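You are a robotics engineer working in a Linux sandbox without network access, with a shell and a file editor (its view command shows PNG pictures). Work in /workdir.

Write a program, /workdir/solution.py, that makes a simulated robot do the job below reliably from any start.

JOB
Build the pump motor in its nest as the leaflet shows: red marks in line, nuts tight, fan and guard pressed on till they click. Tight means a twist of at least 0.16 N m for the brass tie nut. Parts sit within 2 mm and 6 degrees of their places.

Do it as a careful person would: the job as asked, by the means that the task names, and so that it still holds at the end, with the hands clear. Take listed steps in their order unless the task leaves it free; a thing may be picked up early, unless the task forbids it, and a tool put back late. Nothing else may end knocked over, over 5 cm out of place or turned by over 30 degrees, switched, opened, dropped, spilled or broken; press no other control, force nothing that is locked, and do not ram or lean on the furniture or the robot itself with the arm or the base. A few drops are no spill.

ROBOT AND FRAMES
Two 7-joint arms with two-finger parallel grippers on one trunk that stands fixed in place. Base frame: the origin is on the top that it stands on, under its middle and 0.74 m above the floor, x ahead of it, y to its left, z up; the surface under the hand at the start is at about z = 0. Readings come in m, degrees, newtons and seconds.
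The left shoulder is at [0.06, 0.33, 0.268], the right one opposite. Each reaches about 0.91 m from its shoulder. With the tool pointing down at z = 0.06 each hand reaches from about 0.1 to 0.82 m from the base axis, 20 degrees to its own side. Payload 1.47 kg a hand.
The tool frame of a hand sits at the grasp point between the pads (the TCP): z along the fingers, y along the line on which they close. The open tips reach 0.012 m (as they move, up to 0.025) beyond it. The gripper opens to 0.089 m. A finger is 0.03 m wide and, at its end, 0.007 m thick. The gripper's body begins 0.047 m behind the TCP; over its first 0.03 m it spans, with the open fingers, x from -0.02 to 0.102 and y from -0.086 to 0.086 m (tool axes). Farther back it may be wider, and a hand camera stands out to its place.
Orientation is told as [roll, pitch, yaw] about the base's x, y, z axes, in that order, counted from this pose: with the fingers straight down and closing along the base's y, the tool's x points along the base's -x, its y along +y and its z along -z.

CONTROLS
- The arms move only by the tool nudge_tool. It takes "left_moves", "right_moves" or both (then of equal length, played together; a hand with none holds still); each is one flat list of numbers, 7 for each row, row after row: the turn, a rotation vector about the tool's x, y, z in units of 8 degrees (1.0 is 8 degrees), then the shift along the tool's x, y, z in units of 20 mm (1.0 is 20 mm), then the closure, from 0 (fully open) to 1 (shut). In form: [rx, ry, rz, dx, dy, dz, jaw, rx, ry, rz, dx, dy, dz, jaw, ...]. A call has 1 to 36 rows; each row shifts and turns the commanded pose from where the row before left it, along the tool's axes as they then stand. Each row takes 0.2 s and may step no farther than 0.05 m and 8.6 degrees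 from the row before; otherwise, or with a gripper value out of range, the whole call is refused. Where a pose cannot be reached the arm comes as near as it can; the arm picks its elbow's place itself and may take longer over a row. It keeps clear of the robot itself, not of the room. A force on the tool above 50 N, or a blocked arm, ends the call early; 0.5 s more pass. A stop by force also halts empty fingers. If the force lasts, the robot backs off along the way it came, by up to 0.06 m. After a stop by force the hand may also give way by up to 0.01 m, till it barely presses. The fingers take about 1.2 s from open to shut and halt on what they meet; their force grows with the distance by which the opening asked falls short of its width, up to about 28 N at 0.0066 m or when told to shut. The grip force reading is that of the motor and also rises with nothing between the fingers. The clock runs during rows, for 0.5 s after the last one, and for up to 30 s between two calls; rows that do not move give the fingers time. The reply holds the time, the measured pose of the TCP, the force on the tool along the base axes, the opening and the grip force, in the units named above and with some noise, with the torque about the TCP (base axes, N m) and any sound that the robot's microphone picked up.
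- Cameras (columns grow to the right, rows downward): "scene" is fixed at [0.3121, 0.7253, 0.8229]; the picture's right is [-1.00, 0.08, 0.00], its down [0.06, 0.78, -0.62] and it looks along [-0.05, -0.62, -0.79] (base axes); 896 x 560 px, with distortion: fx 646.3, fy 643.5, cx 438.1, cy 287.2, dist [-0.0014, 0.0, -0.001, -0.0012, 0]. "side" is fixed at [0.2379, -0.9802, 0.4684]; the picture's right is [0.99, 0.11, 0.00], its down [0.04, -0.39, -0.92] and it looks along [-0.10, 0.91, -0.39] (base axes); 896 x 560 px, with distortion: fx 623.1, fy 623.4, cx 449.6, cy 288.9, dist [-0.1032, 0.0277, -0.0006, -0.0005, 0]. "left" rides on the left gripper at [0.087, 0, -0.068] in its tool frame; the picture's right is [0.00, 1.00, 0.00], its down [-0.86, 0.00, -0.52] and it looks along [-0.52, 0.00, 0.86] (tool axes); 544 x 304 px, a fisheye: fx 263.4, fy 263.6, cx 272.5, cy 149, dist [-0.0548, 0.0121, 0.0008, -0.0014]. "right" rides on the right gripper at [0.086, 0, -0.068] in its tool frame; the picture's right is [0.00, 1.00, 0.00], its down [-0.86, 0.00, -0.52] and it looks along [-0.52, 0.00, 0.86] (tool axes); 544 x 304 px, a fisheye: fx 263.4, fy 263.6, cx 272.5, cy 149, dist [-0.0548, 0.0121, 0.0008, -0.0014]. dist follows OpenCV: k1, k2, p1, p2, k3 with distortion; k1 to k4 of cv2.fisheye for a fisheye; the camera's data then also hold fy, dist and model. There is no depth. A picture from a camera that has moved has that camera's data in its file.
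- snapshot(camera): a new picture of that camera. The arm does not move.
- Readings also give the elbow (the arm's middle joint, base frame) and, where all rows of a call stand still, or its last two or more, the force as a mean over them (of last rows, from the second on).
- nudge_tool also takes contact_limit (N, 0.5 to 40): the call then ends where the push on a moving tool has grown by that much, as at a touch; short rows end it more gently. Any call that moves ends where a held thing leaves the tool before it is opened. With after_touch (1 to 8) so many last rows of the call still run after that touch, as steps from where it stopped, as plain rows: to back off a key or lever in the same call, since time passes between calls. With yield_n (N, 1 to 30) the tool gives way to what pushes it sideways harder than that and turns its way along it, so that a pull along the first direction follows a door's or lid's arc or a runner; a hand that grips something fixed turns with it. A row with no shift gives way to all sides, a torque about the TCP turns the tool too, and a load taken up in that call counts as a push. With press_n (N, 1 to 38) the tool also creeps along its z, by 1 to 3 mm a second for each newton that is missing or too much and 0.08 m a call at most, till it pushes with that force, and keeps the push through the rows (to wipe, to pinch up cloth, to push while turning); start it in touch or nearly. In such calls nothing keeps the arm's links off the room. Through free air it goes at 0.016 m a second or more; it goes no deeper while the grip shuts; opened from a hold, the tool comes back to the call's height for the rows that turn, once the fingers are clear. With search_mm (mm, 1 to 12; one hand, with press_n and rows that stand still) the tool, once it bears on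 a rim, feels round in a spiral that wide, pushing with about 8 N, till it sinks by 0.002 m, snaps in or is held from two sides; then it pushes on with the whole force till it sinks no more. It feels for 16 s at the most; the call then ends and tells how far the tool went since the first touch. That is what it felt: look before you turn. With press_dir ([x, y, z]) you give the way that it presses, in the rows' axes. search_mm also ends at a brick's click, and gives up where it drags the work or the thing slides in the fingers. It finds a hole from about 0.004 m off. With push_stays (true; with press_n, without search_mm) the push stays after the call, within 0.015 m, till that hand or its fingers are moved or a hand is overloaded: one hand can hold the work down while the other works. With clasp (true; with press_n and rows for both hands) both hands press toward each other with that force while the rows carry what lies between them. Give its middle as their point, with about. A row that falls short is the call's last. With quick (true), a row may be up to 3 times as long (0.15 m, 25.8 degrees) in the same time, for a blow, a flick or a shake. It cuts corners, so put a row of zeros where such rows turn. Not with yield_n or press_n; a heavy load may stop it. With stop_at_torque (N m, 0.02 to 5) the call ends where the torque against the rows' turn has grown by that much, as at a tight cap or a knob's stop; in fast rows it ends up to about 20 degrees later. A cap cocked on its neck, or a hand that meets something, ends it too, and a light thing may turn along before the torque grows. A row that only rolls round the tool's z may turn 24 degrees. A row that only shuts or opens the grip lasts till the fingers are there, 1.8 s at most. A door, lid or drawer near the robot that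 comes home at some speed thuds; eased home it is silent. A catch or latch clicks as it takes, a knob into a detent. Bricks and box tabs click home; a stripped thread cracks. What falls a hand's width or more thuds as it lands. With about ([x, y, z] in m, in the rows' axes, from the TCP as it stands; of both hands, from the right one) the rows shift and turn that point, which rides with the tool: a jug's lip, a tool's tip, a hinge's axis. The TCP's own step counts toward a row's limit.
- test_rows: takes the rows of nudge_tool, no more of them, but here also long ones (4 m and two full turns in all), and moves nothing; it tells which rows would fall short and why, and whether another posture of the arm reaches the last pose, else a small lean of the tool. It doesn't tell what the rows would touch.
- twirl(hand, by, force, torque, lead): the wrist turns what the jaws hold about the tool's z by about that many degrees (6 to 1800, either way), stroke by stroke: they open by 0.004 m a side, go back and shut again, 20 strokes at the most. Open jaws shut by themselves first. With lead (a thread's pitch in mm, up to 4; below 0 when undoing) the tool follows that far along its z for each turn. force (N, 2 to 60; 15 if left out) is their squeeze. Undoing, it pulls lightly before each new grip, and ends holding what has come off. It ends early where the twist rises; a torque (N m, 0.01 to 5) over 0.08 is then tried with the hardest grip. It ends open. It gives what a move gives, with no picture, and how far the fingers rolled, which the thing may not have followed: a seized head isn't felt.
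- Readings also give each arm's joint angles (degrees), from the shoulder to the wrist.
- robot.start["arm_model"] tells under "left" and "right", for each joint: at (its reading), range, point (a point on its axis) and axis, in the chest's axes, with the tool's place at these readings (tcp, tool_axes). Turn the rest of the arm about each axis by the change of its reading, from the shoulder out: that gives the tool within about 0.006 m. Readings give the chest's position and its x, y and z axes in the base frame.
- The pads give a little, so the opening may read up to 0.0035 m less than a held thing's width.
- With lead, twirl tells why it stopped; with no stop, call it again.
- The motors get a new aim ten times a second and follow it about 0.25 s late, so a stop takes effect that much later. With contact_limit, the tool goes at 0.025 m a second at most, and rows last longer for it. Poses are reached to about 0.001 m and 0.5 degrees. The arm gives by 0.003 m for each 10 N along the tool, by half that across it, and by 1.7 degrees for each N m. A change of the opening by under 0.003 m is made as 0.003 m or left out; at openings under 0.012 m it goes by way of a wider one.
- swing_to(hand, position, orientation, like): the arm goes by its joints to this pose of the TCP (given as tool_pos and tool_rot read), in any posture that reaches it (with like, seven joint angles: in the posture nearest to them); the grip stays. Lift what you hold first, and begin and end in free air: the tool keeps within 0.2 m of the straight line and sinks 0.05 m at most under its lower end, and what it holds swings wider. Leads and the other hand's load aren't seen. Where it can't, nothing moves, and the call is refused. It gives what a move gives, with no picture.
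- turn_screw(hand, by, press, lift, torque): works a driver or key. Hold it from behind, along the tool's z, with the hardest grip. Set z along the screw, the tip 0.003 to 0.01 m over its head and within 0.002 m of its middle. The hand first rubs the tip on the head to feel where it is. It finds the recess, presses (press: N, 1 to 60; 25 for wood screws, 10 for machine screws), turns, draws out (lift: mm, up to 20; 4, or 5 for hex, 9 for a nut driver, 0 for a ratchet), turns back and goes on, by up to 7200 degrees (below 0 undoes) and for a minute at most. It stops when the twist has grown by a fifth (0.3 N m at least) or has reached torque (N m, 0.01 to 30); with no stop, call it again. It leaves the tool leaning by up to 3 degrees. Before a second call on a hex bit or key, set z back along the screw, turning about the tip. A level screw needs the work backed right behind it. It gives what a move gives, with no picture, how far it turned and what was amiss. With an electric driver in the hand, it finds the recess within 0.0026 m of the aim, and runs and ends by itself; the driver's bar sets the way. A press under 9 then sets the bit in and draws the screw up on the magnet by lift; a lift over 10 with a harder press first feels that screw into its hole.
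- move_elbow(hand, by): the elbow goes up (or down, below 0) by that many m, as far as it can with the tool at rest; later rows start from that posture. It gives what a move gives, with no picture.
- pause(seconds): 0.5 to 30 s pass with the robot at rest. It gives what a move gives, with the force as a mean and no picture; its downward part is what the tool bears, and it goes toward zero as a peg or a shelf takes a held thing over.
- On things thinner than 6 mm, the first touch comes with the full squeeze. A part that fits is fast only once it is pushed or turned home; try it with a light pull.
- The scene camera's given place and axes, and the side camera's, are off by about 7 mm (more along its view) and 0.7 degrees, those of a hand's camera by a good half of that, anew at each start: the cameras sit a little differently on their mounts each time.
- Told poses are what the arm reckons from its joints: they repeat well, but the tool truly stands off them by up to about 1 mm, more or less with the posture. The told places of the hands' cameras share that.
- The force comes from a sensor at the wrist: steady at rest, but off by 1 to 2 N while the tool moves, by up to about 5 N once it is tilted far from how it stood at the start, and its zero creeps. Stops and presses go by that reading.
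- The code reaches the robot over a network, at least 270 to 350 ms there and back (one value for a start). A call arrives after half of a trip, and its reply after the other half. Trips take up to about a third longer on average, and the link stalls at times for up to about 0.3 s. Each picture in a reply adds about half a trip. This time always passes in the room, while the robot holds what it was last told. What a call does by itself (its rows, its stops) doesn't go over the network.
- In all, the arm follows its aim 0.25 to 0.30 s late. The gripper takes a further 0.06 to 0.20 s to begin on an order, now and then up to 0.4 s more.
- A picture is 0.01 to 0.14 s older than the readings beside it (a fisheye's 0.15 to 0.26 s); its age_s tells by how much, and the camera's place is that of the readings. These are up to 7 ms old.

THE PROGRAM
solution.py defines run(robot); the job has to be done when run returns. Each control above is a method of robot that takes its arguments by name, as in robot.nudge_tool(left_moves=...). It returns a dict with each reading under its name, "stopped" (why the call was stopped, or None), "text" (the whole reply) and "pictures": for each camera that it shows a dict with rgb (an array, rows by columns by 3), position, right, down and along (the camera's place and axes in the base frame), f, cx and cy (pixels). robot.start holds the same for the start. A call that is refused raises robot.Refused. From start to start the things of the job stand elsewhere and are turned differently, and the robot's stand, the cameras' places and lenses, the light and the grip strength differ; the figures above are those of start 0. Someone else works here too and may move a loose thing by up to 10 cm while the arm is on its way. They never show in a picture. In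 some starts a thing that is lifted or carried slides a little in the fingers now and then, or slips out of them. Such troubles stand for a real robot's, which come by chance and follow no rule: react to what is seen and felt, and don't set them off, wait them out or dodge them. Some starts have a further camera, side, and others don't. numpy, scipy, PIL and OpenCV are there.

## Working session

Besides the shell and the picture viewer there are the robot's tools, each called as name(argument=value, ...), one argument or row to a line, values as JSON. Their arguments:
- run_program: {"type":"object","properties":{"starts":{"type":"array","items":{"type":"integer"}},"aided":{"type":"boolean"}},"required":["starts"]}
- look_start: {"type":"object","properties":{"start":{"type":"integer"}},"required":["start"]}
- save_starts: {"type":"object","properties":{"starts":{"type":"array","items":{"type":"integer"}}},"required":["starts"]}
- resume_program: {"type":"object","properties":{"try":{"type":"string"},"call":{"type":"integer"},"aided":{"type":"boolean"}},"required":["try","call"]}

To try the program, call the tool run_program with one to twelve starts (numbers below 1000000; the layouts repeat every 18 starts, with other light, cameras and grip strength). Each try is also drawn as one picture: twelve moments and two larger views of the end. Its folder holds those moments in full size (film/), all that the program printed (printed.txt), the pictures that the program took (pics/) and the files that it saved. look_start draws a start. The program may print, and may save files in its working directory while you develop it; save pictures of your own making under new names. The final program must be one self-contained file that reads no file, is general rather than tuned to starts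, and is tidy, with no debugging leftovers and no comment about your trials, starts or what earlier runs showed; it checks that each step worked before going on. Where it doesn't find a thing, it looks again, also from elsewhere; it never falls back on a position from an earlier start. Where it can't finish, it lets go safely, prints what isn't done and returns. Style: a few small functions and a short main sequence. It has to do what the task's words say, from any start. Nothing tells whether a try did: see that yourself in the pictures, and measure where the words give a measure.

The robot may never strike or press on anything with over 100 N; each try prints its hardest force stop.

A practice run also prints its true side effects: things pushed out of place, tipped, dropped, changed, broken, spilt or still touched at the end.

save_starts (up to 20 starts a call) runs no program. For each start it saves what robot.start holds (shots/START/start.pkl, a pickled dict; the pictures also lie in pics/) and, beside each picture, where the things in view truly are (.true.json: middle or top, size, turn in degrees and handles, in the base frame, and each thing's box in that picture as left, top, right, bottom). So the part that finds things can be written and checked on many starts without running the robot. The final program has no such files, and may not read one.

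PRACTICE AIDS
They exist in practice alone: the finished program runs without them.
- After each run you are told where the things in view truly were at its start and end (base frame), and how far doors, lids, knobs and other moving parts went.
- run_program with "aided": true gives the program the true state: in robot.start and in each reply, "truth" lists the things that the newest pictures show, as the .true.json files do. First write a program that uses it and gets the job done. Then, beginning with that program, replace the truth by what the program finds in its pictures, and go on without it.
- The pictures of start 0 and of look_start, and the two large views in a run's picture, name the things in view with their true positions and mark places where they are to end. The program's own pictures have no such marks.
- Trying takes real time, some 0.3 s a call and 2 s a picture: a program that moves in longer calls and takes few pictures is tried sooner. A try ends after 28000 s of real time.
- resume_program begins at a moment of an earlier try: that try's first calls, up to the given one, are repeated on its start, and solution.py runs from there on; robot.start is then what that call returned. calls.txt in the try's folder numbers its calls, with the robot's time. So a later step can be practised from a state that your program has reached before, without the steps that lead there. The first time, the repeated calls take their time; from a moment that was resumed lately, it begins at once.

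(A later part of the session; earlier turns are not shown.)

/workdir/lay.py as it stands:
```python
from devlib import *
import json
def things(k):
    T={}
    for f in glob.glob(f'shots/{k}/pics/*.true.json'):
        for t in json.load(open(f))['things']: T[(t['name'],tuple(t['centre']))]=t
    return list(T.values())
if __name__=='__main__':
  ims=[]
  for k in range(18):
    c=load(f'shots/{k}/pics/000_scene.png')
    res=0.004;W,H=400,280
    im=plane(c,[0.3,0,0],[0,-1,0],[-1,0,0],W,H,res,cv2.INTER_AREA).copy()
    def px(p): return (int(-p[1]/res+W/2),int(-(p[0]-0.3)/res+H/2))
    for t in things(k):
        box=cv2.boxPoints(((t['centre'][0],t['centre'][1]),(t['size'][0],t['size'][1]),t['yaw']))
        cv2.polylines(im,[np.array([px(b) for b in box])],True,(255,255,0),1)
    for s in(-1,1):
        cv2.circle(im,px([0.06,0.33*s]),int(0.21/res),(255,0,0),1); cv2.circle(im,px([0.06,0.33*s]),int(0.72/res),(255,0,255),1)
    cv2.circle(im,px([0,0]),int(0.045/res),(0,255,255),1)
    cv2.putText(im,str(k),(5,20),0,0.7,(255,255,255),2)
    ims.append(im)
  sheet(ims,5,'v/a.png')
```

```bash
cd /workdir; cat src/p5_cell.py src/p6_see.py src/p7_skills.py
```

```text
# ---------------------------------------------------------------- the work cell

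# Obstacles are upright cylinders: x, y, radius, bottom, top.
MAST = np.array([(0, 0, 0.049, 0, 0.085)]
                + [(x, 0, 0.031, 0.083, 0.112) for x in np.linspace(-0.085, 0.05, 6)]
                + [(0.01 - 0.18 * z, 0, 0.025, z - 0.03, z + 0.03) for z in np.arange(0.14, 0.8, 0.06)])
ARM_FOOT = np.array([(0, 0, 0.065, 0, 0.015), (0, 0, 0.05, 0, 0.2), (0, 0, 0.07, 0.2, 0.33), (-0.06, 0, 0.025, 0, 0.07)])
LEAFLET = np.array([0.193, 0.42, 0.265])
WALL_BEHIND_NEST = 0.46
CLUTTER, LEAST_ROOM = 0.02, 0.012
JOINT_SWEEP = np.radians([0.5, 0.5, 0.3, 0.4, 0.25, 0.3, 0.1])
LOOK_HEIGHT, LOOK_PITCH = 0.18, 20
SURVEY_HEIGHT, SURVEY_PITCH = 0.39, 28


def distance_to(balls, cylinders):
    """The room that is left between each ball and its nearest cylinder."""
    if not len(cylinders):
        return np.ones(len(balls))
    aside = norm(balls[:, None, :2] - cylinders[:, :2], axis=2) - cylinders[:, 2]
    above = np.maximum(balls[:, 2:3] - cylinders[:, 4], cylinders[:, 3] - balls[:, 2:3])
    room = np.where((aside > 0) & (above > 0), np.hypot(aside, above), np.maximum(aside, above))
    return room.min(1) - balls[:, 3]


class Cell:
    """The robot and what it knows of the bench."""

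    def __init__(self, robot):
        self.robot, self.reading = robot, robot.start
        self.arms = [Arm(self, name) for name in ("left", "right")]
        self.nest = self.leaflet = None
        self.things, self.built = [], []

    def call(self, control, **arguments):
        self.reading = getattr(self.robot, control)(**arguments)
        return self.reading

    def other(self, arm):
        return self.arms[arm is self.arms[0]]

    def fixed_obstacles(self, arm=None, without=None):
        """Cylinders for the things on the bench and for the robot's stand, as wide as an arm has to shun it."""
        solids = [MAST] + [ARM_FOOT + [*each.shoulder[:2], 0.015 if each is arm else 0.04, 0, 0] for each in self.arms]
        return np.concatenate(solids + [thing.cylinders for thing in self.things + self.built if thing is not without])

    def room_at_wall(self, balls):
        """The room that is left to the wall and to the leaflet before it."""
        if self.nest is None:
            return 1.0
        room = WALL_BEHIND_NEST - carry(inv(self.nest), balls[:, :3])[:, 0]
        if self.leaflet is not None:
            x, y, z = carry(inv(self.leaflet), balls[:, :3]).T
            deep, wide, high = LEAFLET
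            slope = (z * deep - (x + deep / 2) * high) / np.hypot(deep, high)
            room = np.minimum(room, np.max([slope, np.abs(y) - wide / 2, z - high, np.abs(x) - deep / 2], 0) - 0.012)
        return float(np.min(room - balls[:, 3]))

    def room(self, arm, joints, obstacles, load=None):
        """The least room that an arm has in a posture."""
        hand, links = arm.balls(joints, load)
        return min(distance_to(np.concatenate([hand, links[3:]]), obstacles).min(),
                   self.room_at_wall(np.concatenate([hand, links])), np.min(hand[:, 2] - hand[:, 3]) - CLUTTER)

    def reach(self, arm, pose, obstacles, load=None):
        """A posture for a pose in free air, or None."""
        if distance_to(moved_balls(pose, hand_balls(arm.asked_gap)), obstacles).min() < LEAST_ROOM:
            return None
        joints = arm.posture(pose)
        return joints if joints is not None and self.room(arm, joints, obstacles, load) >= LEAST_ROOM else None

    def route(self, arm, pose, joints):
        """Postures that lead an arm to a pose by free ways: straight, over the top, or round about."""
        other = self.other(arm)
        obstacles = np.concatenate([self.fixed_obstacles(arm), other.cylinders(other.joints)])
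        ends = [(end, self.room(arm, end, obstacles) - 0.004) for end in (arm.joints, joints)]

        def free(stops, margin):
            for a, b in itertools.pairwise(stops):
                for between in np.linspace(a, b, 3 + int(np.abs(b - a) @ JOINT_SWEEP / 0.025))[1:]:
                    needed = min(margin, *(room + 0.08 * np.abs(between - end) @ JOINT_SWEEP for end, room in ends))
                    if self.room(arm, between, obstacles) < needed:
                        return False
            return True

        for height in (0, 0.17, 0.22, 0.27, 0.33):
            stops = [arm.posture(shifted(end, (height - end[2, 3]) * UP))
                     for end in (arm.pose, pose) if end[2, 3] < height - 0.02]
            stops = [arm.joints] + [stop for stop in stops if stop is not None] + [joints]
            if free(stops, 0.025):
                return stops
        trees, dice = ([[arm.joints]], [[joints]]), np.random.default_rng(0)
        for attempt in range(300):
            toward = (arm.joints[0] + dice.uniform() * (joints[0] - arm.joints[0])) * np.sign(arm.axes[0, 2])
            toward += dice.normal(0, 10 + attempt / 10)
            place = arm.shoulder * [1, 1, 0] + dice.uniform(0.14, 0.45) * direction(toward) + dice.uniform(0.15, 0.5) * UP
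            stop = arm.posture(tool_pose(place, toward + dice.uniform(-160, 160)))
            margin = 0.025 if attempt < 60 else LEAST_ROOM
            if stop is None or self.room(arm, stop, obstacles) < margin:
                continue
            joined = []
            for tree in trees:
                nearest = sorted(tree, key=lambda way: np.abs(way[-1] - stop).sum() + 40 * len(way))[:2]
                way = next((way for way in nearest if free([way[-1], stop], margin)), None)
                if way is not None:
                    tree.append(way + [stop])
                    joined.append(way)
            if len(joined) == 2:
                return joined[0] + [stop] + joined[1][::-1]
        return None

    def travel(self, arm, pose, joints):
        """Swings an arm to a pose. Tells whether it got there."""
        stops = self.route(arm, pose, joints)
        if stops is None:
            return False
        try:
            for a, b in itertools.pairwise(stops):
                for stop in np.linspace(a, b, 2 + int(abs(b[0] - a[0]) / 80))[1:]:
                    if arm.swing(pose if np.allclose(stop, joints) else arm.chain(stop)[0], stop)["stopped"]:
                        return False
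        except self.robot.Refused:
            return False
        return norm(arm.pose[:3, 3] - pose[:3, 3]) < 5 * MM

    def parkings(self, arm):
        """Poses and postures out of the way, as far to the arm's own side as the wall allows."""
        obstacles, inward = self.fixed_obstacles(arm), bearing(self.nest[:3, 3] - arm.shoulder)
        for toward, radius in itertools.product((95, 70, 45, 20, 0, -20, -40), (0.42, 0.3)):
            sweep = [arm.shoulder + radius * direction(on) for on in np.linspace(inward, arm.side * toward, 8)]
            if self.room_at_wall(np.array([(x, y, 0.4, 0.09) for x, y, _ in sweep])) < 0:
                continue
            for twist in (0, 90, -90):
                pose = tool_pose(sweep[-1] * [1, 1, 0] + 0.38 * UP, arm.side * toward + twist)
                joints = self.reach(arm, pose, obstacles)
                if joints is not None and self.room(arm, joints, obstacles) > 0.03:
                    yield pose, joints
                    break

    def goto(self, arm, pose, joints):
        """Parks the other arm and swings this one to a pose. Tells whether it got there."""
        other = self.other(arm)

        def apart_at(posture):
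            return distance_to(np.concatenate(arm.balls(joints)), other.cylinders(posture)).min() > 0.02

        if not (other.parked and apart_at(other.joints)):
            spots = itertools.islice((spot for spot in self.parkings(other) if apart_at(spot[1])), 3)
            other.parked = any(self.travel(other, *spot) for spot in spots)
        return apart_at(other.joints) and self.travel(arm, pose, joints)

    def lookouts(self, target, height, pitch, arms, headings, places):
        """Poses from which a hand camera sees a point, as (cost, arm, pose), cheapest first."""
        options = []
        for arm, heading, (aside, toward, higher) in itertools.product(arms, headings, places):
            eye = np.r_[target[:2], height + higher] + aside * direction(toward)
            ahead = (target - eye) @ direction(heading)
            pose = tool_pose([0, 0, 0], heading, pitch + np.degrees(np.arctan2(ahead, eye[2] - target[2])))
            pose = shifted(pose, eye - carry(pose, CAMERA))
            roll = abs(wrap(heading - bearing(target - arm.shoulder)))
            cost = 10 * aside + 8 * higher + 0.3 * arm.parked + roll / 500 + abs(apart(target, arm.shoulder) - 0.38) / 2
            options.append((cost, arm, pose))
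        return sorted(options, key=lambda option: option[0])

    def look_at(self, target, height=LOOK_HEIGHT, pitch=LOOK_PITCH, arms=None, headings=range(0, 360, 30), places=None):
        """A picture of a point from as straight above as can be, or None."""
        if places is None:
            places = [(0, 0, higher) for higher in (0, 0.04, 0.1)]
            places += itertools.product((0.05, 0.1, 0.16), range(0, 360, 45), (0, 0.06))
        obstacles, failures = {arm: self.fixed_obstacles(arm) for arm in self.arms}, 0
        for _, arm, pose in self.lookouts(target, height, pitch, arms or self.arms, headings, places):
            sight = np.linspace(carry(pose, CAMERA), target, 16)[:-2]
            sight = np.column_stack([sight, np.full(len(sight), 0.008)])[sight[:, 2] > 0.08]
            joints = self.reach(arm, pose, obstacles[arm]) if distance_to(sight, MAST).min() > 0 else None
            if joints is None:
                continue
            if self.goto(arm, pose, joints):
                return arm.look()
            failures += 1
            if failures == 8:
                break
        return None

# ---------------------------------------------------------------- measuring parts

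def fit_pose(views, outline, pose, spreads, reaches=(3, 2, 1.5, 1, 1)):
    """The pose near a given one that fits the views best, and the fit's worth. Spreads are in mm and degrees."""
    values, worth = fit_outline(views, outline, lambda values, view: (view.pose, pose @ small_motion(values)),
                                np.multiply(spreads, [MM] * 3 + [1] * 3), reaches)
    return pose @ small_motion(values), worth


def in_sight(view, outline, pose, cylinders):
    """The part of an outline that no cylinder hides."""
    points = carry(pose, outline[:, :3])
    rays = points + np.linspace(0.01, 0.8, 40)[:, None, None] * (view.eye - points)
    room = distance_to(np.c_[rays.reshape(-1, 3), np.zeros(rays.size // 3)], cylinders)
    return outline[room.reshape(len(rays), -1).min(0) > 0.5 * MM]


def moved_outline(pose, outline):
    return np.column_stack([carry(pose, outline[:, :3]), outline[:, 3:] @ pose[:2, :2].T])


def sight_motor(cell, view, load):
    """The pose of the motor as far as it is built, seen past a held part, and the fit's worth."""
    if not cell.built:
        outline = moved_outline(upright([0, 0, 0], 90), in_sight(view, NEST, cell.nest, load.cylinders))
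    else:
        outline = []
        for index, thing in enumerate(cell.built):
            hiding = np.concatenate([each.cylinders for each in cell.built[index + 1:] + [load]])
            outline.append(moved_outline(STEPS[index].seat, in_sight(view, thing.kind.outline, thing.pose, hiding)))
        outline = np.concatenate(outline)
    return fit_pose([view], outline, cell.motor, (1.5, 1.5, 0.3, 0.01, 0.01, 1.5))


def bench_share(view, points, hiding):
    """The share of bare bench among those points that a view shows."""
    points = in_sight(view, points, frame(), hiding)
    pixels = view.pixels(points)
    seen = sample(view.usable, pixels) > 0.99
    return float(np.mean(sample(view.green, pixels)[seen] > 0.45)) if seen.any() else 0.0

# ---------------------------------------------------------------- picking and placing

LEANS = (0, -10, -20, -30, 10, 20)


def backed(pose, distance):
    return pose @ frame([0, 0, -distance])


def approach_gap(kind):
    return min(kind.width * MM + 0.016, WIDEST)


def fittings(cell, step, arm, grasp):
    """Ways to bring a grasped part home: its turn, and the tool's pose and posture over the motor; best first."""
    obstacles, load = cell.fixed_obstacles(arm), Thing(step.kind, inv(grasp))
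    top = max([thing.cylinders[:, 4].max() for thing in cell.built], default=0.03)
    lift = top + 0.022 - step.seat[2, 3] - min(solid[3] for solid in step.kind.solids) * MM
    spins = [spin for spin in range(0, 360, step.kind.period or 15) if round(yaw_of(grasp) + spin) % 360 in step.headings]
    outward = bearing(cell.motor[:3, 3] - arm.shoulder) - yaw_of(cell.motor) - yaw_of(grasp)
    for spin in sorted(spins, key=lambda spin: abs(wrap(spin - outward)))[:8]:
        home = cell.motor @ step.seat @ upright([0, 0, 0], spin) @ grasp
        hover = shifted(home, lift * UP)
        joints = cell.reach(arm, hover, obstacles, load)
        if joints is not None and arm.posture(home) is not None:
            yield spin, hover, joints


def takings(cell, thing, arm, lean, view=None):
    """Grasps that an arm can reach: the grasp, and the tool's pose and posture over it; best first."""
    kind, obstacles = thing.kind, cell.fixed_obstacles(arm, without=thing)
    outward = bearing(thing.position - arm.shoulder) - yaw_of(thing.pose)
    fingers = hand_balls(approach_gap(kind))

    def cost(heading):
        low = moved_balls(thing.pose @ kind.grasp(heading, lean), fingers)
        low = low[low[:, 2] < 0.035, :3] * [1, 1, 0]
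        crowded = 1 - bench_share(view, low, thing.cylinders) if view and len(low) else 0
        return abs(wrap(heading - outward)) + 600 * crowded

    for heading in sorted(kind.headings, key=cost):
        grasp = kind.grasp(heading, lean)
        pose = thing.pose @ grasp
        if distance_to(moved_balls(pose, fingers), obstacles).min() < 2 * MM or arm.posture(pose) is None:
            continue
        above = backed(pose, kind.height - kind.tips * MM + 0.035)
        joints = cell.reach(arm, above, obstacles)
        if joints is not None:
            yield grasp, above, joints


def plan_taking(cell, step, thing, view=None, direct=False):
    """The arm and grasp for a part, and whether it can go home in that grasp; or None."""
    arms = sorted(cell.arms, key=lambda arm: abs(apart(thing.position, arm.shoulder) - 0.4) + 0.15 * arm.parked)
    for arm in arms:
        for grasp, above, joints in takings(cell, thing, arm, 0, view):
            if next(fittings(cell, step, arm, grasp), None):
                return arm, grasp, above, joints, True
            if not thing.kind.period:
                break
    for lean, arm in itertools.product(() if direct else LEANS, arms):
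        for taking in takings(cell, thing, arm, lean, view):
            return arm, *taking, False
    return None


def free_spots(cell, kind):
    """Places on the bench with room for a part and the fingers, those between the arms first."""
    spots = carry(cell.nest, grid([0, 0, 0], 0.33, 0.03).reshape(-1, 3))
    x, y, _ = np.abs(carry(inv(cell.nest), spots)).T
    room = np.minimum(distance_to(np.c_[spots + 0.012 * UP, 0 * x], cell.fixed_obstacles()), np.hypot(
        np.maximum(x - 0.068, 0), np.maximum(y - 0.055, 0)))
    spots = spots[(room > kind.radius + 0.035) & (x < 0.2)]
    return sorted(spots, key=lambda spot: max(abs(apart(spot, arm.shoulder) - 0.4) for arm in cell.arms))


def set_aside(cell, step, arm):
    """Stands the held part on a bare spot from where it can go home."""
    kind, obstacles = arm.held.kind, cell.fixed_obstacles(arm)
    for spot in free_spots(cell, kind):
        outward = bearing(spot - arm.shoulder) - yaw_of(inv(arm.held.pose))
        for spin in (0, 60, -60):
            thing = Thing(kind, upright(spot, outward + spin) @ kind.rest)
            down = thing.pose @ inv(arm.held.pose)
            above = shifted(down, 0.06 * UP)
            joints = cell.reach(arm, above, obstacles)
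            if joints is not None and arm.posture(down) is not None and plan_taking(cell, step, thing, direct=True):
                break
        else:
            continue
        if not cell.goto(arm, above, joints):
            continue
        around = grid(spot, kind.radius + 0.03, 4 * MM).reshape(-1, 3)
        if bench_share(arm.look(), around[norm(around - spot, axis=1) < kind.radius + 0.03], arm.load.cylinders) < 0.97:
            continue
        arm.move(shifted(down, 6 * MM * UP), 0.012)
        arm.move(shifted(down, -3 * MM * UP), 0.8 * MM, contact_limit=3)
        arm.open_to(approach_gap(kind))
        arm.move(shifted(down, (kind.height - kind.tips * MM + 0.04) * UP), 0.015)
        cell.things.append(thing if kind.period else Thing(kind, upright(spot)))
        return
    raise Trouble(f"no bare spot for the {kind.name}")
```

```bash
cd /workdir; cat solution.py dev.py lg.sh build.sh
```

```text
import sys; sys.path.insert(0,'/workdir')
from prog import *
from dev import *
from lay import things
NAMES={'end shield':SHIELD,'black-sealed bearing':BEARING,'small stator':STATOR,'small rotor':ROTOR,'brass spacer':SPACER,'flanged crankcase':CRANKCASE,'weighted eccentric':ECCENTRIC,'red-sealed bearing':RED_BEARING,'piston rod':ROD,'blue collar':COLLAR,'brass tie nut':NUT,'white fan':FAN,'four-legged guard':GUARD}
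def true_pose(t):
    k=NAMES[t['name']]; P=upright([*t['centre'][:2],t['foot_top_z'][0]],t['yaw'])
    if k is ROD: return upright([*t['centre'][:2],0],t['yaw'])@frame([0.0195,0,0.0033],turn([0,1,0],9.6))
    P=P@upright([{CRANKCASE:.009,ECCENTRIC:-.004}.get(k,0),0,0])
    return P if k.period else upright(P[:3,3])
def show(P): return f'{(P[:3,3]*1e3).round(2)} {np.degrees(cv2.Rodrigues(P[:3,:3])[0][:,0]).round(2)}'
inv=np.linalg.inv
def setup(robot):
    n=number(); cwd=os.getcwd(); os.chdir('/workdir'); T=things(n%18); os.chdir(cwd)
    spy=Spy(robot); cell=Cell(spy)
    L=[t for t in T if 'motor leaflet' in t['name']][0]
    cell.leaflet=upright([*L['centre'][:2],0],L['yaw']+90)
    N=spot_nest([View(p) for p in robot.start['pictures'].values()])[1]
    cell.nest=N=upright(N[:3,3],yaw_of(N)+round((L['yaw']+90-yaw_of(N))/90)*90)
    cell.things=[Thing(NAMES[t['name']],true_pose(t)) for t in T if t['name'] in NAMES and apart(t['centre'],N[:3,3])<0.75]
    for arm in cell.arms:
        b=bearing(N[:3,3]-arm.shoulder); V=[]
        for i,(rel,h,pitch,aside) in enumerate([(-135,0.18,20,0),(-45,0.18,20,0),(0,0.26,12,0),(0,0.2,25,0.09),(45,0.18,20,0),(135,0.18,20,0)]):
            spy.tag=f'cal{arm.name}{i}'
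            v=cell.look_at(N[:3,3],h,pitch,[arm],[b+rel+d for d in(0,-15,15)],[(aside,b+rel,z) for z in (0,0.03,0.06,0.1)])
            if v is None: spy.say('NOLOOK',spy.tag)
            else: V.append(v)
        m0=arm.mount; arm.mount,cell.nest,w=calibrate(V,N); N=cell.nest; spy.say('cal',show(inv(m0)@arm.mount),show(N),w)
    cell.motor=N@upright([0,0,0],-90)
    return cell
def truth_line(cell):
    out=[]
    for t in cell.robot.seen:
        if t['name'] in NAMES and apart(t['centre'],cell.motor[:3,3])<0.06:
            c=carry(inv(cell.motor),t['centre'])*1e3
            out.append(f"{t['name'].split()[-1][:4]} {c[0]:.1f},{c[1]:.1f} z{t['foot_top_z'][0]*1e3:.0f} y{wrap(t['yaw']-yaw_of(cell.motor)):.0f} t{t['tilt']}")
    cell.robot.say('TRUE','; '.join(out))
def take(cell,index):
    step=STEPS[index]; kind=step.kind; spy=cell.robot; say=spy.say; tag=f's{index}'
    thing=[t for t in cell.things if t.kind is kind][-1]
    arm,grasp,above,joints,direct=plan_taking(cell,step,thing)
    h=yaw_of(above); spy.tag=tag+'top'
    top=cell.look_at(thing.position,LOOK_HEIGHT+max(0,kind.height-0.04),arms=[arm],headings=[h,h+30,h-30,h+90,h-90])
    ts=[t for t in spy.seen if NAMES.get(t['name']) is kind]; P0=thing.pose
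    if ts: 
        P0=min(map(true_pose,ts),key=lambda P:apart(P[:3,3],thing.position))
        if apart(P0[:3,3],thing.position)>0.003: say('MOVED')
    sp=(3,3,0.4,0.05,0.05,3 if kind.period else 0.01)
    P,w=fit_pose([top],kind.outline,P0,sp); say('top',show(inv(P0)@P),round(w,2))
    cell.things.remove(thing); thing=Thing(kind,P); cell.things.append(thing)
    arm.parked=False
    arm,grasp,above,joints,direct=plan_taking(cell,step,thing,top)
    assert cell.goto(arm,above,joints)
    arm.open_to(approach_gap(kind)); spy.tag=tag+'pre'; pre=arm.look(True)
    P,w=fit_pose([pre],kind.outline,thing.pose,sp); say('pre alone',show(inv(thing.pose@grasp)@P@grasp),round(w,2))
    P,w=fit_pose([top,pre],kind.outline,thing.pose,(3,3,1,0.05,0.05,sp[5])); say('both',show(inv(thing.pose@grasp)@P@grasp),round(w,2))
    arm.move(backed(P@grasp,0.012),0.015)
    arm.move(P@grasp,0.003,contact_limit=5)
    arm.grip()
    held=inv(arm.pose)@P; say('held',show(grasp@held),'gap',arm.gap)
    held[1,3]=inv(grasp)[1,3]
    cell.things.remove(thing); arm.held=Thing(kind,held)
    arm.move(backed(arm.pose,0.06),0.015); spy.tag=tag+'held'; v=arm.look()
    hs=(2,2,0.5,0.2,0.2,2 if kind.period else 0.01)
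    Q,w=fit_pose([v],kind.outline,arm.pose@held,hs); say('inhand',show(inv(arm.pose)@Q@inv(held)),round(w,2))
    return arm,grasp,direct
def do(cell,index):
    step=STEPS[index]; kind=step.kind; spy=cell.robot; say=spy.say; tag=f's{index}'
    arm,grasp,direct=take(cell,index)
    if not direct:
        spy.tag=tag+'aside'; set_aside(cell,step,arm); arm,grasp,direct=take(cell,index)
    held=arm.held.pose; hs=(2,2,0.5,0.2,0.2,2 if kind.period else 0.01)
    spin,hover,joints=next(fittings(cell,step,arm,grasp))
    assert cell.goto(arm,hover,joints)
    res=[]
    for name,back in (('off',0.045),('hov',0)):
        arm.move(hover@frame([-back,0,0]),0.02); spy.tag=tag+name; v=arm.look()
        Q,w=fit_pose([v],kind.outline,arm.pose@held,hs); say('inhand',show(inv(arm.pose)@Q@inv(held)),round(w,2))
        M,w=sight_motor(cell,v,Thing(kind,arm.pose@held)); res.append(M); say('motor',show(inv(cell.motor)@M),'in tool',(arm.pose[:3,:3].T@(M-cell.motor)[:3,3]*1e3).round(2),round(w,2))
    truth_line(cell)
    M=upright(res[0][:3,3]*[1,1,0],yaw_of(res[0]))
    seat=M@step.seat@upright([0,0,0],spin); home=seat@inv(held); home=tool_pose(home[:3,3],yaw_of(home))
    home=shifted(home,(seat[:3,3]-(home@held)[:3,3]))
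    def at(z): return shifted(home,(z*MM-seat[2,3])*UP)
    def foot(): return say('   foot',show(inv(M@step.seat)@arm.pose@held@upright([0,0,0],-spin)),'M',arm.read('moment'))
    arm.move(at(step.entry+6),0.012); arm.move(at(step.entry+4),0.012,rest=2); foot()
    goal=step.place[2]+step.drop
    if step.entry-goal>14:
        r=arm.move(at(step.entry-6),0.001,rest=2,contact_limit=4); foot()
    r=arm.move(at(goal-4),0.0012,rest=2,contact_limit=4); foot()
    arm.nudge(arm.still(3)); foot()
    z=(arm.pose@held)[2,3]/MM
    if kind in(FAN,GUARD):
        arm.nudge(arm.still(12),press_n=26); foot()
    elif z>goal+2 and kind is not NUT:
        arm.nudge(arm.still(3),press_n=8,search_mm=3); foot()
    spy.tag=tag+'in'; arm.look(True); truth_line(cell)
    if kind is NUT:
        for i in range(2):
            r=cell.call('twirl',hand=arm.name,by=1800,force=15,torque=0.22,lead=1.0); foot(); arm.look(); truth_line(cell)
            if 'twist' in r['text']: break
    arm.open_to(kind.width*MM+0.006)
    if kind is BEARING:
        p=arm.pose; arm.rise(0.012); arm.open_to(0.0125); arm.move(shifted(p,0.006*UP),0.002); arm.nudge(arm.still(10),press_n=22); say('tips z',arm.pose[2,3]-tip_reach(arm.gap)); arm.look(True); truth_line(cell); arm.rise(0.01)
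    arm.move(shifted(arm.pose,(hover[2,3]+0.01-arm.pose[2,3])*UP),0.015)
    cell.built.append(Thing(kind,cell.motor@step.seat))
    spy.tag=tag+'after'; arm.look(); truth_line(cell)
def run(robot):
    cell=resume(robot) or setup(robot)
    for index in range(len(cell.built),15):
        save(cell,index); do(cell,index)
    save(cell,index+1)
    print('done',cell.robot.last['clock'])
import os, json, time, pickle, numpy as np
from PIL import Image
np.set_printoptions(precision=4,suppress=True,linewidth=200)
def number(): return int(os.getcwd().split('start')[-1].split('_')[0])
class Spy:
    """logs calls and saves each snapshot with camera data, readings and truth"""
    def __init__(s,robot,n=0):
        s.robot=robot; s.start=robot.start; s.Refused=robot.Refused; s.last=robot.start; s.n=n; s.tag=''
        s.note(robot.start); os.makedirs('my',exist_ok=True); s.log=open('log.txt','w')
        pickle.dump(robot.start,open('my/start.pkl','wb'))
    def note(s,r):
        s.seen=r.get('truth') or getattr(s,'seen',[])
    def say(s,*a,**k): print(*a,file=s.log,flush=True)
    def __getattr__(s,name):
        if name.startswith('__'): raise AttributeError(name)
        def call(**kw):
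            try: r=getattr(s.robot,name)(**kw)
            except s.Refused as e:
                s.say(f'- {name} REFUSED',str(e)[:200],{k:np.round(v,3).tolist() for k,v in kw.items() if k in('position','like')}); raise
            s.n+=1; s.note(r)
            if name=='snapshot':
                pic=r['pictures'][kw['camera']]
                d=dict(picture=pic,camera=kw['camera'],read={k:v for k,v in s.last.items() if k not in('pictures','text','arm_model','truth')},truth=r.get('truth'),tag=s.tag)
                pickle.dump(d,open(f'my/{s.n:04d}_{s.tag}.pkl','wb')); s.say(f'{s.n} snap {kw["camera"]} {s.tag}')
            elif name=='test_rows': s.say(f'{s.n} test',r['text'][:200])
            else:
                s.last=r; h=kw.get('hand') or ('left' if 'left_moves' in kw else 'right')
                opt=' '.join(f'{k[:7]}={np.round(v,4).tolist() if not isinstance(v,(str,bool)) else v}' for k,v in kw.items() if k not in('hand','left_moves','right_moves','position','orientation','like'))
                known=('clock','left_','right_','chest','left joints','right joints','truth')
                extra=[l for l in r['text'].split('\n') if not l.startswith(known)]
                f=lambda v:' '.join(map(str,v))
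                s.say(f"{s.n} {r['clock']} {name[:5]} {h[0]} {opt} p[{f(np.round(np.array(r[h+'_tool_pos'])*1000,1))}] r[{f(r[h+'_tool_rot'])}] F[{f(r.get(h+'_mean force',r[h+'_wrist_force']))}] g{r[h+'_finger_gap']*1000:.1f}",
                      'q[%s]'%f(np.round(r[h+'_joint angles']).astype(int)) if name=='swing_to' else '',' | '.join(extra)[:420])
            return r
        return call
def save(cell,name):
    spy=cell.robot; cell.robot=None; rd=cell.reading; cell.reading=None
    pickle.dump((spy.n,cell),open(f'my/ck_{name}.pkl','wb')); cell.robot=spy; cell.reading=rd; spy.say(f'== {name} at call {spy.n}')
def resume(robot):
    """resume.json: {start number: checkpoint file}"""
    if robot.start['clock']==0: return None
    n,cell=pickle.load(open(json.load(open('/workdir/resume.json'))[str(number())],'rb'))
    cell.robot=Spy(robot,n); cell.reading=robot.start
    return cell
# usage: lg.sh run fromstep tostep
sed -n "/^== $2 at/,/^== $3 at/p" runs/$1/log.txt | grep -v ' snap ' | grep -v ' swing [lr]  p.*\] $' | sed 's/stopped in row \([0-9]*\) ([a-z]* hand): the force on the tool changed by as much as was asked; the commanded pose now lies on the row.s line, as far along as the tool got/TOUCH \1/; s/^TRUE .*; \([^;]*;[^;]*\)$/TRUE \1/' | cut -c1-${4:-420}
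cat /workdir/src/p*.py > /workdir/prog.py
```

```bash
cd /workdir; sed -n '1,200p' runs/012_start1/log.txt | grep -v ' snap ' | tail -60 | cut -c1-260
```

```text
1 4.8 swing r  p[23.0 -748.7 380.1] r[0.0 0.2 85.0] F[0.3 0.0 0.0] g88.9 q[-88 -11 -6 103 -1 87 1] 
2 6.5 swing l  p[312.9 -168.2 85.7] r[0.3 20.2 -8.3] F[0.8 -1.5 0.4] g88.9 q[55 36 3 89 14 69 -138] 
3 7.6 nudge l  p[313.1 -168.2 85.9] r[0.1 20.1 -8.2] F[0.77 -1.5 0.5] g88.9  
5 10.6 swing l  p[264.2 -102.2 86.2] r[0.2 20.2 81.7] F[-1.6 -1.3 0.3] g88.9 q[65 8 -1 139 36 20 -67] 
6 11.6 nudge l  p[263.7 -102.5 86.1] r[0.2 20.1 81.5] F[-1.67 -1.12 0.26] g88.9  
8 14.5 swing l  p[229.3 -93.7 175.0] r[0.0 11.9 111.6] F[-1.4 0.0 -0.4] g88.9 q[68 -6 0 137 0 38 0] 
9 15.5 nudge l  p[229.2 -93.8 175.0] r[0.0 11.9 111.6] F[-1.11 -0.2 0.03] g88.9  
11 17.6 swing l  p[256.6 -163.7 130.3] r[-0.2 0.7 111.7] F[0.0 -0.1 0.2] g88.9 q[68 17 0 112 0 50 0] 
12 18.6 nudge l  p[256.4 -163.6 130.8] r[0.0 0.8 111.7] F[-0.06 0.0 0.07] g88.9  
14 21.5 swing l  p[208.5 -124.2 86.4] r[0.1 20.2 141.9] F[-1.9 0.6 -0.3] g88.9 q[73 8 0 139 -35 20 66] 
15 22.5 nudge l  p[208.8 -124.0 86.4] r[0.0 20.0 141.8] F[-1.76 0.72 -0.24] g88.9  
17 25.2 swing r  p[272.3 -541.7 380.3] r[0.1 0.2 135.1] F[0.3 0.1 0.0] g88.9 q[-44 -33 -1 122 -1 91 0] 
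18 26.6 swing l  p[208.1 -123.8 170.4] r[0.2 19.9 141.8] F[-1.6 0.4 -0.1] g88.9 q[72 -3 3 136 -22 33 54] 
19 29.6 swing l  p[246.1 -218.1 170.0] r[-0.1 19.9 -98.1] F[1.5 1.1 -0.1] g88.9 q[75 41 -1 66 -7 91 157] 
20 30.8 swing l  p[247.0 -218.2 116.8] r[-0.1 20.0 -98.3] F[1.3 0.8 -0.3] g88.9 q[75 44 -1 71 -8 84 158] 
21 31.8 nudge l  p[246.8 -218.1 116.7] r[-0.1 19.9 -98.3] F[1.52 0.94 -0.06] g88.9  
cal [-3.99  1.22  1.87] [ 0.12 -0.35  0.37] [ 255.15 -160.06    0.  ] [ 0.    0.   -0.29] 0.7607043688445891
23 36.7 swing l  p[567.8 182.1 225.2] r[-1.3 13.2 -47.9] F[0.8 -0.4 0.4] g88.9 q[20 22 -1 88 -5 83 152] 
24 39.6 swing l  p[413.7 613.4 302.1] r[-1.5 6.5 2.2] F[0.1 -0.8 0.4] g88.9 q[-30 0 -7 104 -2 82 145] 
25 41.7 swing l  p[39.2 694.4 340.4] r[-0.2 0.0 52.5] F[-0.3 0.0 0.1] g88.9 q[-92 -22 -1 120 0 82 140] 
26 46.2 swing l  p[24.2 748.1 379.8] r[-0.1 0.0 -84.9] F[0.0 -0.1 0.3] g88.9 q[-89 -11 -6 103 -1 87 1] 
27 48.8 swing r  p[390.4 -317.4 229.8] r[10.0 5.1 115.8] F[0.1 0.1 0.3] g88.9 q[7 -21 1 136 -8 72 75] 
28 51.3 swing r  p[243.8 -102.2 86.4] r[0.0 20.1 101.2] F[0.5 0.5 0.8] g88.9 q[56 -8 3 150 -16 54 150] 
29 52.3 nudge r  p[244.2 -102.5 86.7] r[0.1 20.1 101.2] F[0.36 0.03 0.35] g88.9  
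31 54.9 swing r  p[199.7 -141.0 146.3] r[-0.3 19.9 161.2] F[0.2 -0.3 0.2] g88.9 q[70 -48 1 171 -23 59 101] 
32 55.9 nudge r  p[199.8 -141.0 146.2] r[-0.3 19.9 161.1] F[0.33 -0.14 0.08] g88.9  
NOLOOK calright2
34 57.6 swing r  p[199.8 -141.1 169.7] r[-0.4 19.9 161.1] F[0.4 0.0 0.2] g88.9 q[70 -50 1 168 -22 64 99] 
35 60.6 swing r  p[258.0 -157.8 170.0] r[-0.1 0.8 -138.9] F[0.2 0.0 -0.1] g88.9 q[41 -41 0 161 0 58 0] 
36 61.8 swing r  p[258.0 -157.4 131.0] r[-0.1 0.7 -138.9] F[0.0 -0.3 -0.4] g88.9 q[40 -36 0 166 0 50 0] 
37 62.9 nudge r  p[258.0 -157.4 131.1] r[-0.1 0.8 -138.9] F[0.19 0.08 -0.12] g88.9  
39 64.6 swing r  p[257.9 -157.2 170.4] r[-0.1 0.9 -138.9] F[0.4 0.0 0.3] g88.9 q[40 -41 1 162 1 58 0] 
40 67.6 swing r  p[266.3 -217.8 169.8] r[-0.2 19.8 -79.2] F[0.4 0.2 -0.3] g88.9 q[12 -50 -1 168 21 64 -99] 
41 68.7 swing r  p[266.2 -217.3 146.0] r[-0.2 19.9 -79.2] F[0.3 0.0 0.0] g88.9 q[13 -47 -2 170 22 59 -101] 
42 69.8 nudge r  p[266.3 -217.3 146.3] r[-0.1 19.9 -79.1] F[0.24 -0.05 -0.01] g88.9  
44 72.3 swing r  p[310.5 -178.8 86.3] r[-0.1 20.1 -18.8] F[0.2 0.2 -0.1] g88.9 q[23 -8 -1 150 16 54 -150] 
45 73.3 nudge r  p[310.4 -179.0 86.3] r[-0.1 20.0 -19.0] F[0.0 0.13 0.14] g88.9  
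cal [-0.67 -3.    0.85] [ 0.14 -0.19  0.23] [ 254.6  -160.32    0.  ] [ 0.    0.   -0.02] 0.7321468572758482
== 0 at call 46
47 77.6 swing r  p[387.7 -534.8 222.4] r[-10.1 4.6 -145.0] F[0.2 0.2 -0.3] g88.9 q[-34 -9 -2 127 8 71 -74] 
48 80.9 swing r  p[24.5 -748.5 379.4] r[0.1 0.0 85.1] F[0.3 0.2 -0.1] g88.9 q[-90 -11 -4 103 -1 87 1] 
49 83.9 swing l  p[425.0 577.0 287.6] r[6.3 7.0 -154.7] F[-0.5 0.6 0.1] g88.9 q[-34 -12 -4 121 8 65 -15] 
50 86.8 swing l  p[456.8 156.1 201.1] r[6.8 15.2 140.9] F[-1.3 0.0 0.4] g88.9 q[20 -13 -1 139 17 43 -32] 
51 88.9 swing l  p[147.3 -51.4 123.2] r[0.0 20.0 78.0] F[-1.7 -1.0 0.5] g88.9 q[74 -14 2 157 26 21 -49] 
52 89.9 nudge l  p[148.2 -51.5 123.3] r[0.2 20.1 78.1] F[-1.8 -1.21 0.63] g88.9  
top [-0.4   0.51  0.24] [-0.    0.   -0.53] 0.71
54 92.0 swing l  p[136.0 -109.7 132.9] r[0.2 -0.2 47.3] F[-0.2 0.2 0.4] g88.9 q[74 3 6 130 0 47 -52] 
55 93.5 nudge l  p[136.2 -109.6 132.8] r[0.2 -0.1 47.5] F[-0.04 0.12 0.27] g78.1  
pre alone [0.32 0.   0.21] [-0.    0.   -0.09] 0.44
both [0.06 0.01 0.41] [-0.   -0.   -0.05] 0.58
57 96.0 nudge l  p[136.1 -110.3 43.5] r[0.1 0.0 47.5] F[0.1 -0.1 0.5] g78.1  
58 97.9 nudge l contact=5 p[135.6 -109.4 31.4] r[-0.4 0.0 47.5] F[0.1 -0.1 0.4] g78.1  
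59 99.7 nudge l  p[135.7 -109.5 31.7] r[-0.5 0.0 47.5] F[0.07 0.02 0.69] g61.9  
held [ 0.   -0.01 -0.2 ] [-0.01 -0.5   0.02] gap 0.0619
60 101.4 nudge l  p[135.6 -109.3 91.9] r[-0.5 0.0 47.5] F[0.0 0.0 -1.0] g61.9  
61 102.4 nudge l  p[135.6 -108.9 91.2] r[-0.4 0.0 47.5] F[-0.02 0.02 -0.95] g61.9  
inhand [ 0.38 -0.17 -0.17] [-0.14 -0.02 -0.24] 0.25
63 105.0 swing l  p[160.7 -94.3 113.2] r[-0.2 0.2 86.7] F[1.1 -0.3 0.8] g29.5 q[71 3 6 134 -1 43 -16] stopped (left hand): the held thing left the tool; the commanded pose is now the measured one
```

```bash
cd /workdir; sh lg.sh 012_start6 6 8 330 | cut -c1-330; grep -h twirl runs/012_start17/log.txt | cut -c1-500
```

```text
== 6 at call 268
270 400.7 nudge r  p[398.4 -266.9 86.8] r[0.2 20.0 150.1] F[-0.57 -0.11 -1.03] g85.6  
top [-0.23 -0.46 -0.06] [0. 0. 0.] 0.84
273 405.5 nudge r  p[448.8 -296.6 74.3] r[0.1 0.0 179.9] F[-0.19 -0.37 -0.82] g36.0  
pre alone [-0.45 -0.35 -0.25] [-0. -0. -0.] 0.9
both [-0.01 -0.21 -0.88] [-0. -0. -0.] 0.84
275 407.5 nudge r  p[448.4 -296.6 42.2] r[0.1 0.0 179.9] F[0.4 -0.7 -0.5] g36.0  
276 409.4 nudge r contact=5 p[449.3 -295.7 30.4] r[-0.2 0.1 -179.9] F[0.1 -0.6 -0.5] g36.0  
277 411.2 nudge r  p[449.2 -295.7 30.4] r[-0.2 0.1 -179.9] F[0.08 -0.5 -0.47] g20.4  
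held [-0.49 -0.65 -0.3 ] [-0.2  0.1 -0.1] gap 0.0204
278 413.0 nudge r  p[448.4 -295.9 90.4] r[-0.2 0.1 -179.8] F[-0.1 -0.4 -1.0] g20.4  
279 414.1 nudge r  p[448.4 -295.9 90.1] r[-0.2 0.1 -179.9] F[-0.01 -0.43 -0.77] g20.4  
inhand [ 0.05 -0.3  -0.14] [-0.   -0.02  0.  ] 0.86
282 417.9 nudge r  p[267.0 -141.3 172.7] r[-0.1 -0.1 -136.0] F[0.4 -0.5 -0.6] g20.4  
283 419.0 nudge r  p[267.0 -140.9 172.8] r[-0.1 -0.2 -135.9] F[0.45 -0.57 -0.75] g20.4  
inhand [ 0.01 -0.32 -0.14] [-0.   -0.02  0.  ] 0.85
motor [-0.58  0.3   0.11] [ 0.    0.   -0.19] in tool [ 0.62 -0.2  -0.11] 0.34
285 421.1 nudge r  p[298.9 -110.9 173.2] r[0.3 0.1 -135.9] F[0.3 -0.5 -0.6] g20.4  
286 422.2 nudge r  p[299.0 -111.0 173.4] r[0.3 0.1 -135.9] F[0.19 -0.43 -0.69] g20.4  
inhand [-0.03 -0.31 -0.09] [-0.   -0.01  0.  ] 0.87
motor [-0.85  1.35 -0.04] [-0.   -0.   -0.15] in tool [1.56 0.35 0.05] 0.54
TRUE cran -9.1,2.0 z51 y1 t0; nut 0.5,44.1 z143 y60 t1
288 424.6 nudge r  p[299.5 -109.2 122.6] r[0.0 0.4 -135.4] F[0.0 -0.7 -0.8] g20.4  
289 426.0 nudge r  p[300.4 -110.0 120.5] r[-0.1 -0.3 -135.9] F[0.14 -0.39 -0.78] g20.4  
   foot [ 0.33  0.68 11.93] [-0.21 -0.36 -0.2 ] M [0.09, 0.02, 0.0]
290 428.6 nudge r contact=4 p[300.3 -109.5 113.9] r[-0.2 -0.2 -135.9] F[0.1 -0.7 -0.4] g20.4  TOUCH 9
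   foot [-0.24  0.57  5.33] [-0.21 -0.21 -0.2 ] M [0.08, -0.05, 0.0]
291 430.1 nudge r  p[300.1 -109.4 113.9] r[-0.2 -0.2 -136.0] F[2.0 -0.86 -1.21] g20.4  
   foot [-0.34  0.37  5.33] [-0.21 -0.21 -0.3 ] M [0.12, -0.07, 0.01]
TRUE cran -10.0,1.0 z51 y1 t0; nut -0.5,44.1 z84 y60 t0
293 492.7 twirl r by=1800 force=15 torque=0.22 lead=1.0 p[298.2 -109.2 110.9] r[0.0 0.3 23.8] F[-0.09 -0.94 -0.56] g31.6  fingers rolled: 1100.0 | strokes: 7
   foot [-1.   -0.73  2.33] [  0.07   0.39 159.5 ] M [0.2, 0.01, 0.01]
294 494.4 nudge r  p[298.2 -109.2 110.8] r[0.0 0.3 23.8] F[-0.02 -1.0 -0.43] g20.4  
TRUE cran -10.0,-0.0 z51 y2 t0; nut -1.5,44.1 z81 y39 t0
296 554.2 twirl r by=1800 force=15 torque=0.22 lead=1.0 p[297.8 -110.1 108.7] r[0.5 0.4 23.1] F[0.56 -1.19 -0.81] g31.6  fingers rolled: 900.0 | strokes: 6
   foot [-0.31 -1.27  0.13] [  0.58   0.9  158.8 ] M [0.17, 0.1, 0.0]
297 555.9 nudge r  p[297.8 -110.1 108.7] r[0.5 0.4 23.1] F[0.51 -1.25 -0.82] g20.4  
TRUE cran -10.0,-0.0 z51 y1 t0; nut -0.5,43.1 z78 y-142 t0
299 558.0 nudge r  p[297.8 -110.1 108.7] r[0.5 0.4 23.1] F[0.47 -1.28 -0.89] g26.4  
300 559.9 nudge r  p[297.5 -110.4 184.3] r[0.5 0.3 23.1] F[0.0 -1.0 -1.3] g26.4  
301 560.9 nudge r  p[297.5 -110.4 183.9] r[0.5 0.4 23.1] F[0.06 -1.03 -1.42] g26.4  
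TRUE cran -10.0,-0.0 z51 y1 t0; nut -0.5,43.1 z78 y-142 t0
== 7 at call 302
304 569.4 nudge r  p[183.3 -626.5 86.7] r[-0.1 20.3 -150.2] F[-0.37 -0.55 -1.29] g26.4  
top [ 0.25 -0.44 -0.04] [0. 0. 0.] 0.85
307 574.9 nudge r  p[234.6 -597.6 74.1] r[0.1 0.0 120.0] F[-0.18 -1.31 -0.73] g36.4  
pre alone [-0.32 -0.42 -0.12] [-0. -0. -0.] 0.9
both [-0.05 -0.24 -0.5 ] [-0. -0.  0.] 0.84
309 576.8 nudge r  p[233.4 -597.0 42.1] r[0.1 -0.1 120.0] F[0.0 -1.3 -0.3] g36.4  
310 578.8 nudge r contact=5 p[234.9 -596.8 28.7] r[-0.3 0.1 119.9] F[-0.2 -1.5 -0.6] g36.4  
311 580.7 nudge r  p[235.3 -597.3 29.8] r[-0.3 0.2 120.0] F[-0.62 -1.28 0.66] g20.8  
held [-1.05  0.03 -0.06] [ 0.02  0.36 -0.  ] gap 0.0208
312 582.5 nudge r  p[235.0 -597.5 89.3] r[-0.3 0.2 120.0] F[0.2 -1.5 -0.7] g0.0  stopped in row 4 (right hand): the held thing left the tool; the commanded pose is now the measured one
313 583.5 nudge r  p[235.1 -597.6 89.1] r[-0.3 0.2 120.0] F[0.0 -1.52 -0.88] g0.0  
inhand [0. 0. 0.] [0. 0. 0.] 0.0
319 592.5 nudge r  p[178.6 -141.1 172.3] r[0.0 0.3 -135.6] F[0.4 -0.8 -1.0] g0.0  
320 593.5 nudge r  p[179.0 -140.7 172.7] r[0.0 0.2 -135.6] F[0.43 -0.81 -0.94] g0.0  
inhand [-0.  0.  0.] [0. 0. 0.] 0.0
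motor [-0.24 -0.01 -0.07] [ 0.   -0.   -0.17] in tool [ 0.16 -0.18  0.07] 0.56
322 595.4 nudge r  p[211.4 -109.1 173.0] r[0.0 -0.1 -135.6] F[0.4 -1.1 -0.9] g0.0  
323 596.5 nudge r  p[211.5 -109.0 173.2] r[0.0 0.0 -135.6] F[-0.03 -1.08 -1.0] g0.0  
inhand [ 0. -0. -0.] [0. 0. 0.] 0.0
motor [-0.5  -0.34  0.06] [ 0.    0.   -0.56] in tool [ 0.11 -0.6  -0.06] 0.55
TRUE cran -10.0,-0.0 z51 y1 t0; nut -0.5,43.1 z78 y-142 t0
325 598.9 nudge r  p[210.5 -109.2 122.8] r[0.0 -0.1 -135.6] F[0.0 -1.4 -0.4] g0.0  
326 600.3 nudge r  p[211.7 -108.8 120.1] r[0.0 0.0 -136.1] F[0.15 -1.03 -0.67] g0.0  
   foot [-0.01  0.39 11.77] [ 0.07 -0.35 -0.32] M [0.14, 0.01, -0.01]
327 603.3 nudge r contact=4 p[211.9 -107.9 111.3] r[0.0 -0.1 -136.1] F[0.0 -1.5 0.3] g0.0  TOUCH 11
   foot [-0.88  0.54  2.97] [-0.   -0.43 -0.32] M [0.19, 0.03, -0.01]
328 604.7 nudge r  p[212.0 -107.8 111.3] r[0.0 0.0 -136.1] F[-0.07 -1.26 -0.11] g0.0  
   foot [-1.02  0.67  2.97] [ 0.07 -0.35 -0.32] M [0.15, -0.02, -0.01]
TRUE cran -10.0,-0.0 z51 y1 t0; nut -0.5,43.1 z78 y-142 t0
330 629.3 twirl r by=1800 force=15 torque=0.22 lead=1.0 p[212.1 -108.2 111.3] r[-0.1 -0.2 -160.1] F[0.19 -1.26 -0.82] g12.8  fingers rolled: 194.0 | strokes: 4 | stopped: it turns too hard, or the strokes slip, at about 0.05 N m
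   foot [-0.82  0.54  2.97] [ -0.23  -0.39 -24.31] M [0.21, 0.03, -0.01]
331 630.7 nudge r  p[212.1 -108.2 111.3] r[-0.1 -0.2 -160.1] F[0.28 -1.36 -0.51] g0.0  
TRUE cran -10.0,-0.0 z51 y1 t0; nut -0.5,43.1 z78 y-142 t0
333 650.1 twirl r by=1800 force=15 torque=0.22 lead=1.0 p[211.8 -109.3 111.4] r[-0.4 -0.2 -150.5] F[0.85 -0.2 1.39] g0.0  fingers rolled: 170.0 | strokes: 2 | stopped: the grip shut on nothing
   foot [0.25 0.22 3.07] [ -0.38  -0.17 -14.72] M [0.18, 0.03, -0.01]
334 651.1 nudge r  p[212.1 -109.0 111.4] r[-0.4 -0.1 -150.5] F[0.08 -1.22 -0.66] g0.0  
TRUE cran -10.0,-0.0 z51 y-0 t0; nut -0.5,43.1 z78 y-142 t0
336 653.2 nudge r  p[212.1 -109.0 111.3] r[-0.4 -0.1 -150.5] F[0.12 -1.16 -0.82] g26.8  
337 655.1 nudge r  p[212.5 -109.3 183.3] r[-0.5 -0.1 -150.5] F[0.4 -1.5 -1.5] g26.8  
338 656.1 nudge r  p[212.5 -109.0 183.1] r[-0.4 -0.1 -150.5] F[0.44 -1.39 -1.17] g26.8  
TRUE cran -10.0,-0.0 z51 y-0 t0; nut -0.5,43.1 z78 y-142 t0
== 8 at call 339
333 582.4 twirl l by=1800 force=15 torque=0.22 lead=1.0 p[298.9 -59.4 113.7] r[0.9 0.1 -39.0] F[0.65 0.52 -0.27] g32.1  fingers rolled: 1060.0 | strokes: 7
336 644.6 twirl l by=1800 force=15 torque=0.22 lead=1.0 p[299.7 -58.6 110.2] r[0.2 -0.2 -39.1] F[0.62 0.5 -0.1] g32.1  fingers rolled: 900.0 | strokes: 6
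369 750.8 twirl l by=1800 force=15 torque=0.22 lead=1.0 p[211.3 -59.6 108.5] r[0.6 0.0 -39.0] F[0.86 0.5 0.05] g32.1  fingers rolled: 1060.0 | strokes: 7
372 813.9 twirl l by=1800 force=15 torque=0.22 lead=1.0 p[211.0 -58.7 107.2] r[0.0 -0.2 -39.7] F[0.76 0.28 -0.22] g31.6  fingers rolled: 900.0 | strokes: 6
```

```bash
cd /workdir; ls runs/012_start6 runs/012_start6/film; cat runs/012_start6/printed.txt | head; for r in runs/010_* runs/012_*; do echo $r $(stat -c %y $r/my/start.pkl | cut -c12-19) $(stat -c %y $r/log.txt | cut -c12-19) $(wc -l < $r/calls.txt) $(tail -1 $r/calls.txt | cut -c1-40); done; grep -l "left the tool" runs/*/log.txt; du -sh runs; df -h /workdir | tail -1
```

```text
runs/012_start6:
calls.txt
film
film.png
log.txt
my
pics
printed.txt
solution.py

runs/012_start6/film:
00_0s.png
01_37s.png
02_72s.png
03_107s.png
04_151s.png
05_213s.png
06_330s.png
07_554s.png
08_736s.png
09_863s.png
10_1018s.png
11_1184s.png
done 1182.9
runs/010_start18 07:39:15 07:43:43 102 102 201.4 s snapshot
runs/010_start20 07:38:30 07:44:14 130 130 261.0 s snapshot
runs/010_start22 07:38:29 07:43:00 100 100 183.8 s snapshot
runs/010_start25 07:38:30 07:43:29 105 105 212.7 s snapshot
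runs/010_start29 07:39:14 07:43:39 98 98 201.8 s snapshot
runs/010_start31 07:39:54 07:45:02 125 125 261.3 s snapshot
runs/010_start32 07:38:32 07:43:53 110 110 240.2 s snapshot
runs/010_start33 07:39:15 07:43:49 101 101 216.2 s snapshot
runs/010_start34 07:39:10 07:45:33 112 112 308.8 s snapshot
runs/012_start1 08:28:37 08:30:31 63 63 105.0 s swing_to
runs/012_start17 08:28:38 09:11:47 696 696 1324.4 s snapshot
runs/012_start6 08:28:36 09:05:56 659 659 1183.3 s snapshot
runs/012_start1/log.txt
runs/012_start17/log.txt
runs/012_start6/log.txt
884M	runs
/dev/vda        252G  3.1G   79G   4% /
```

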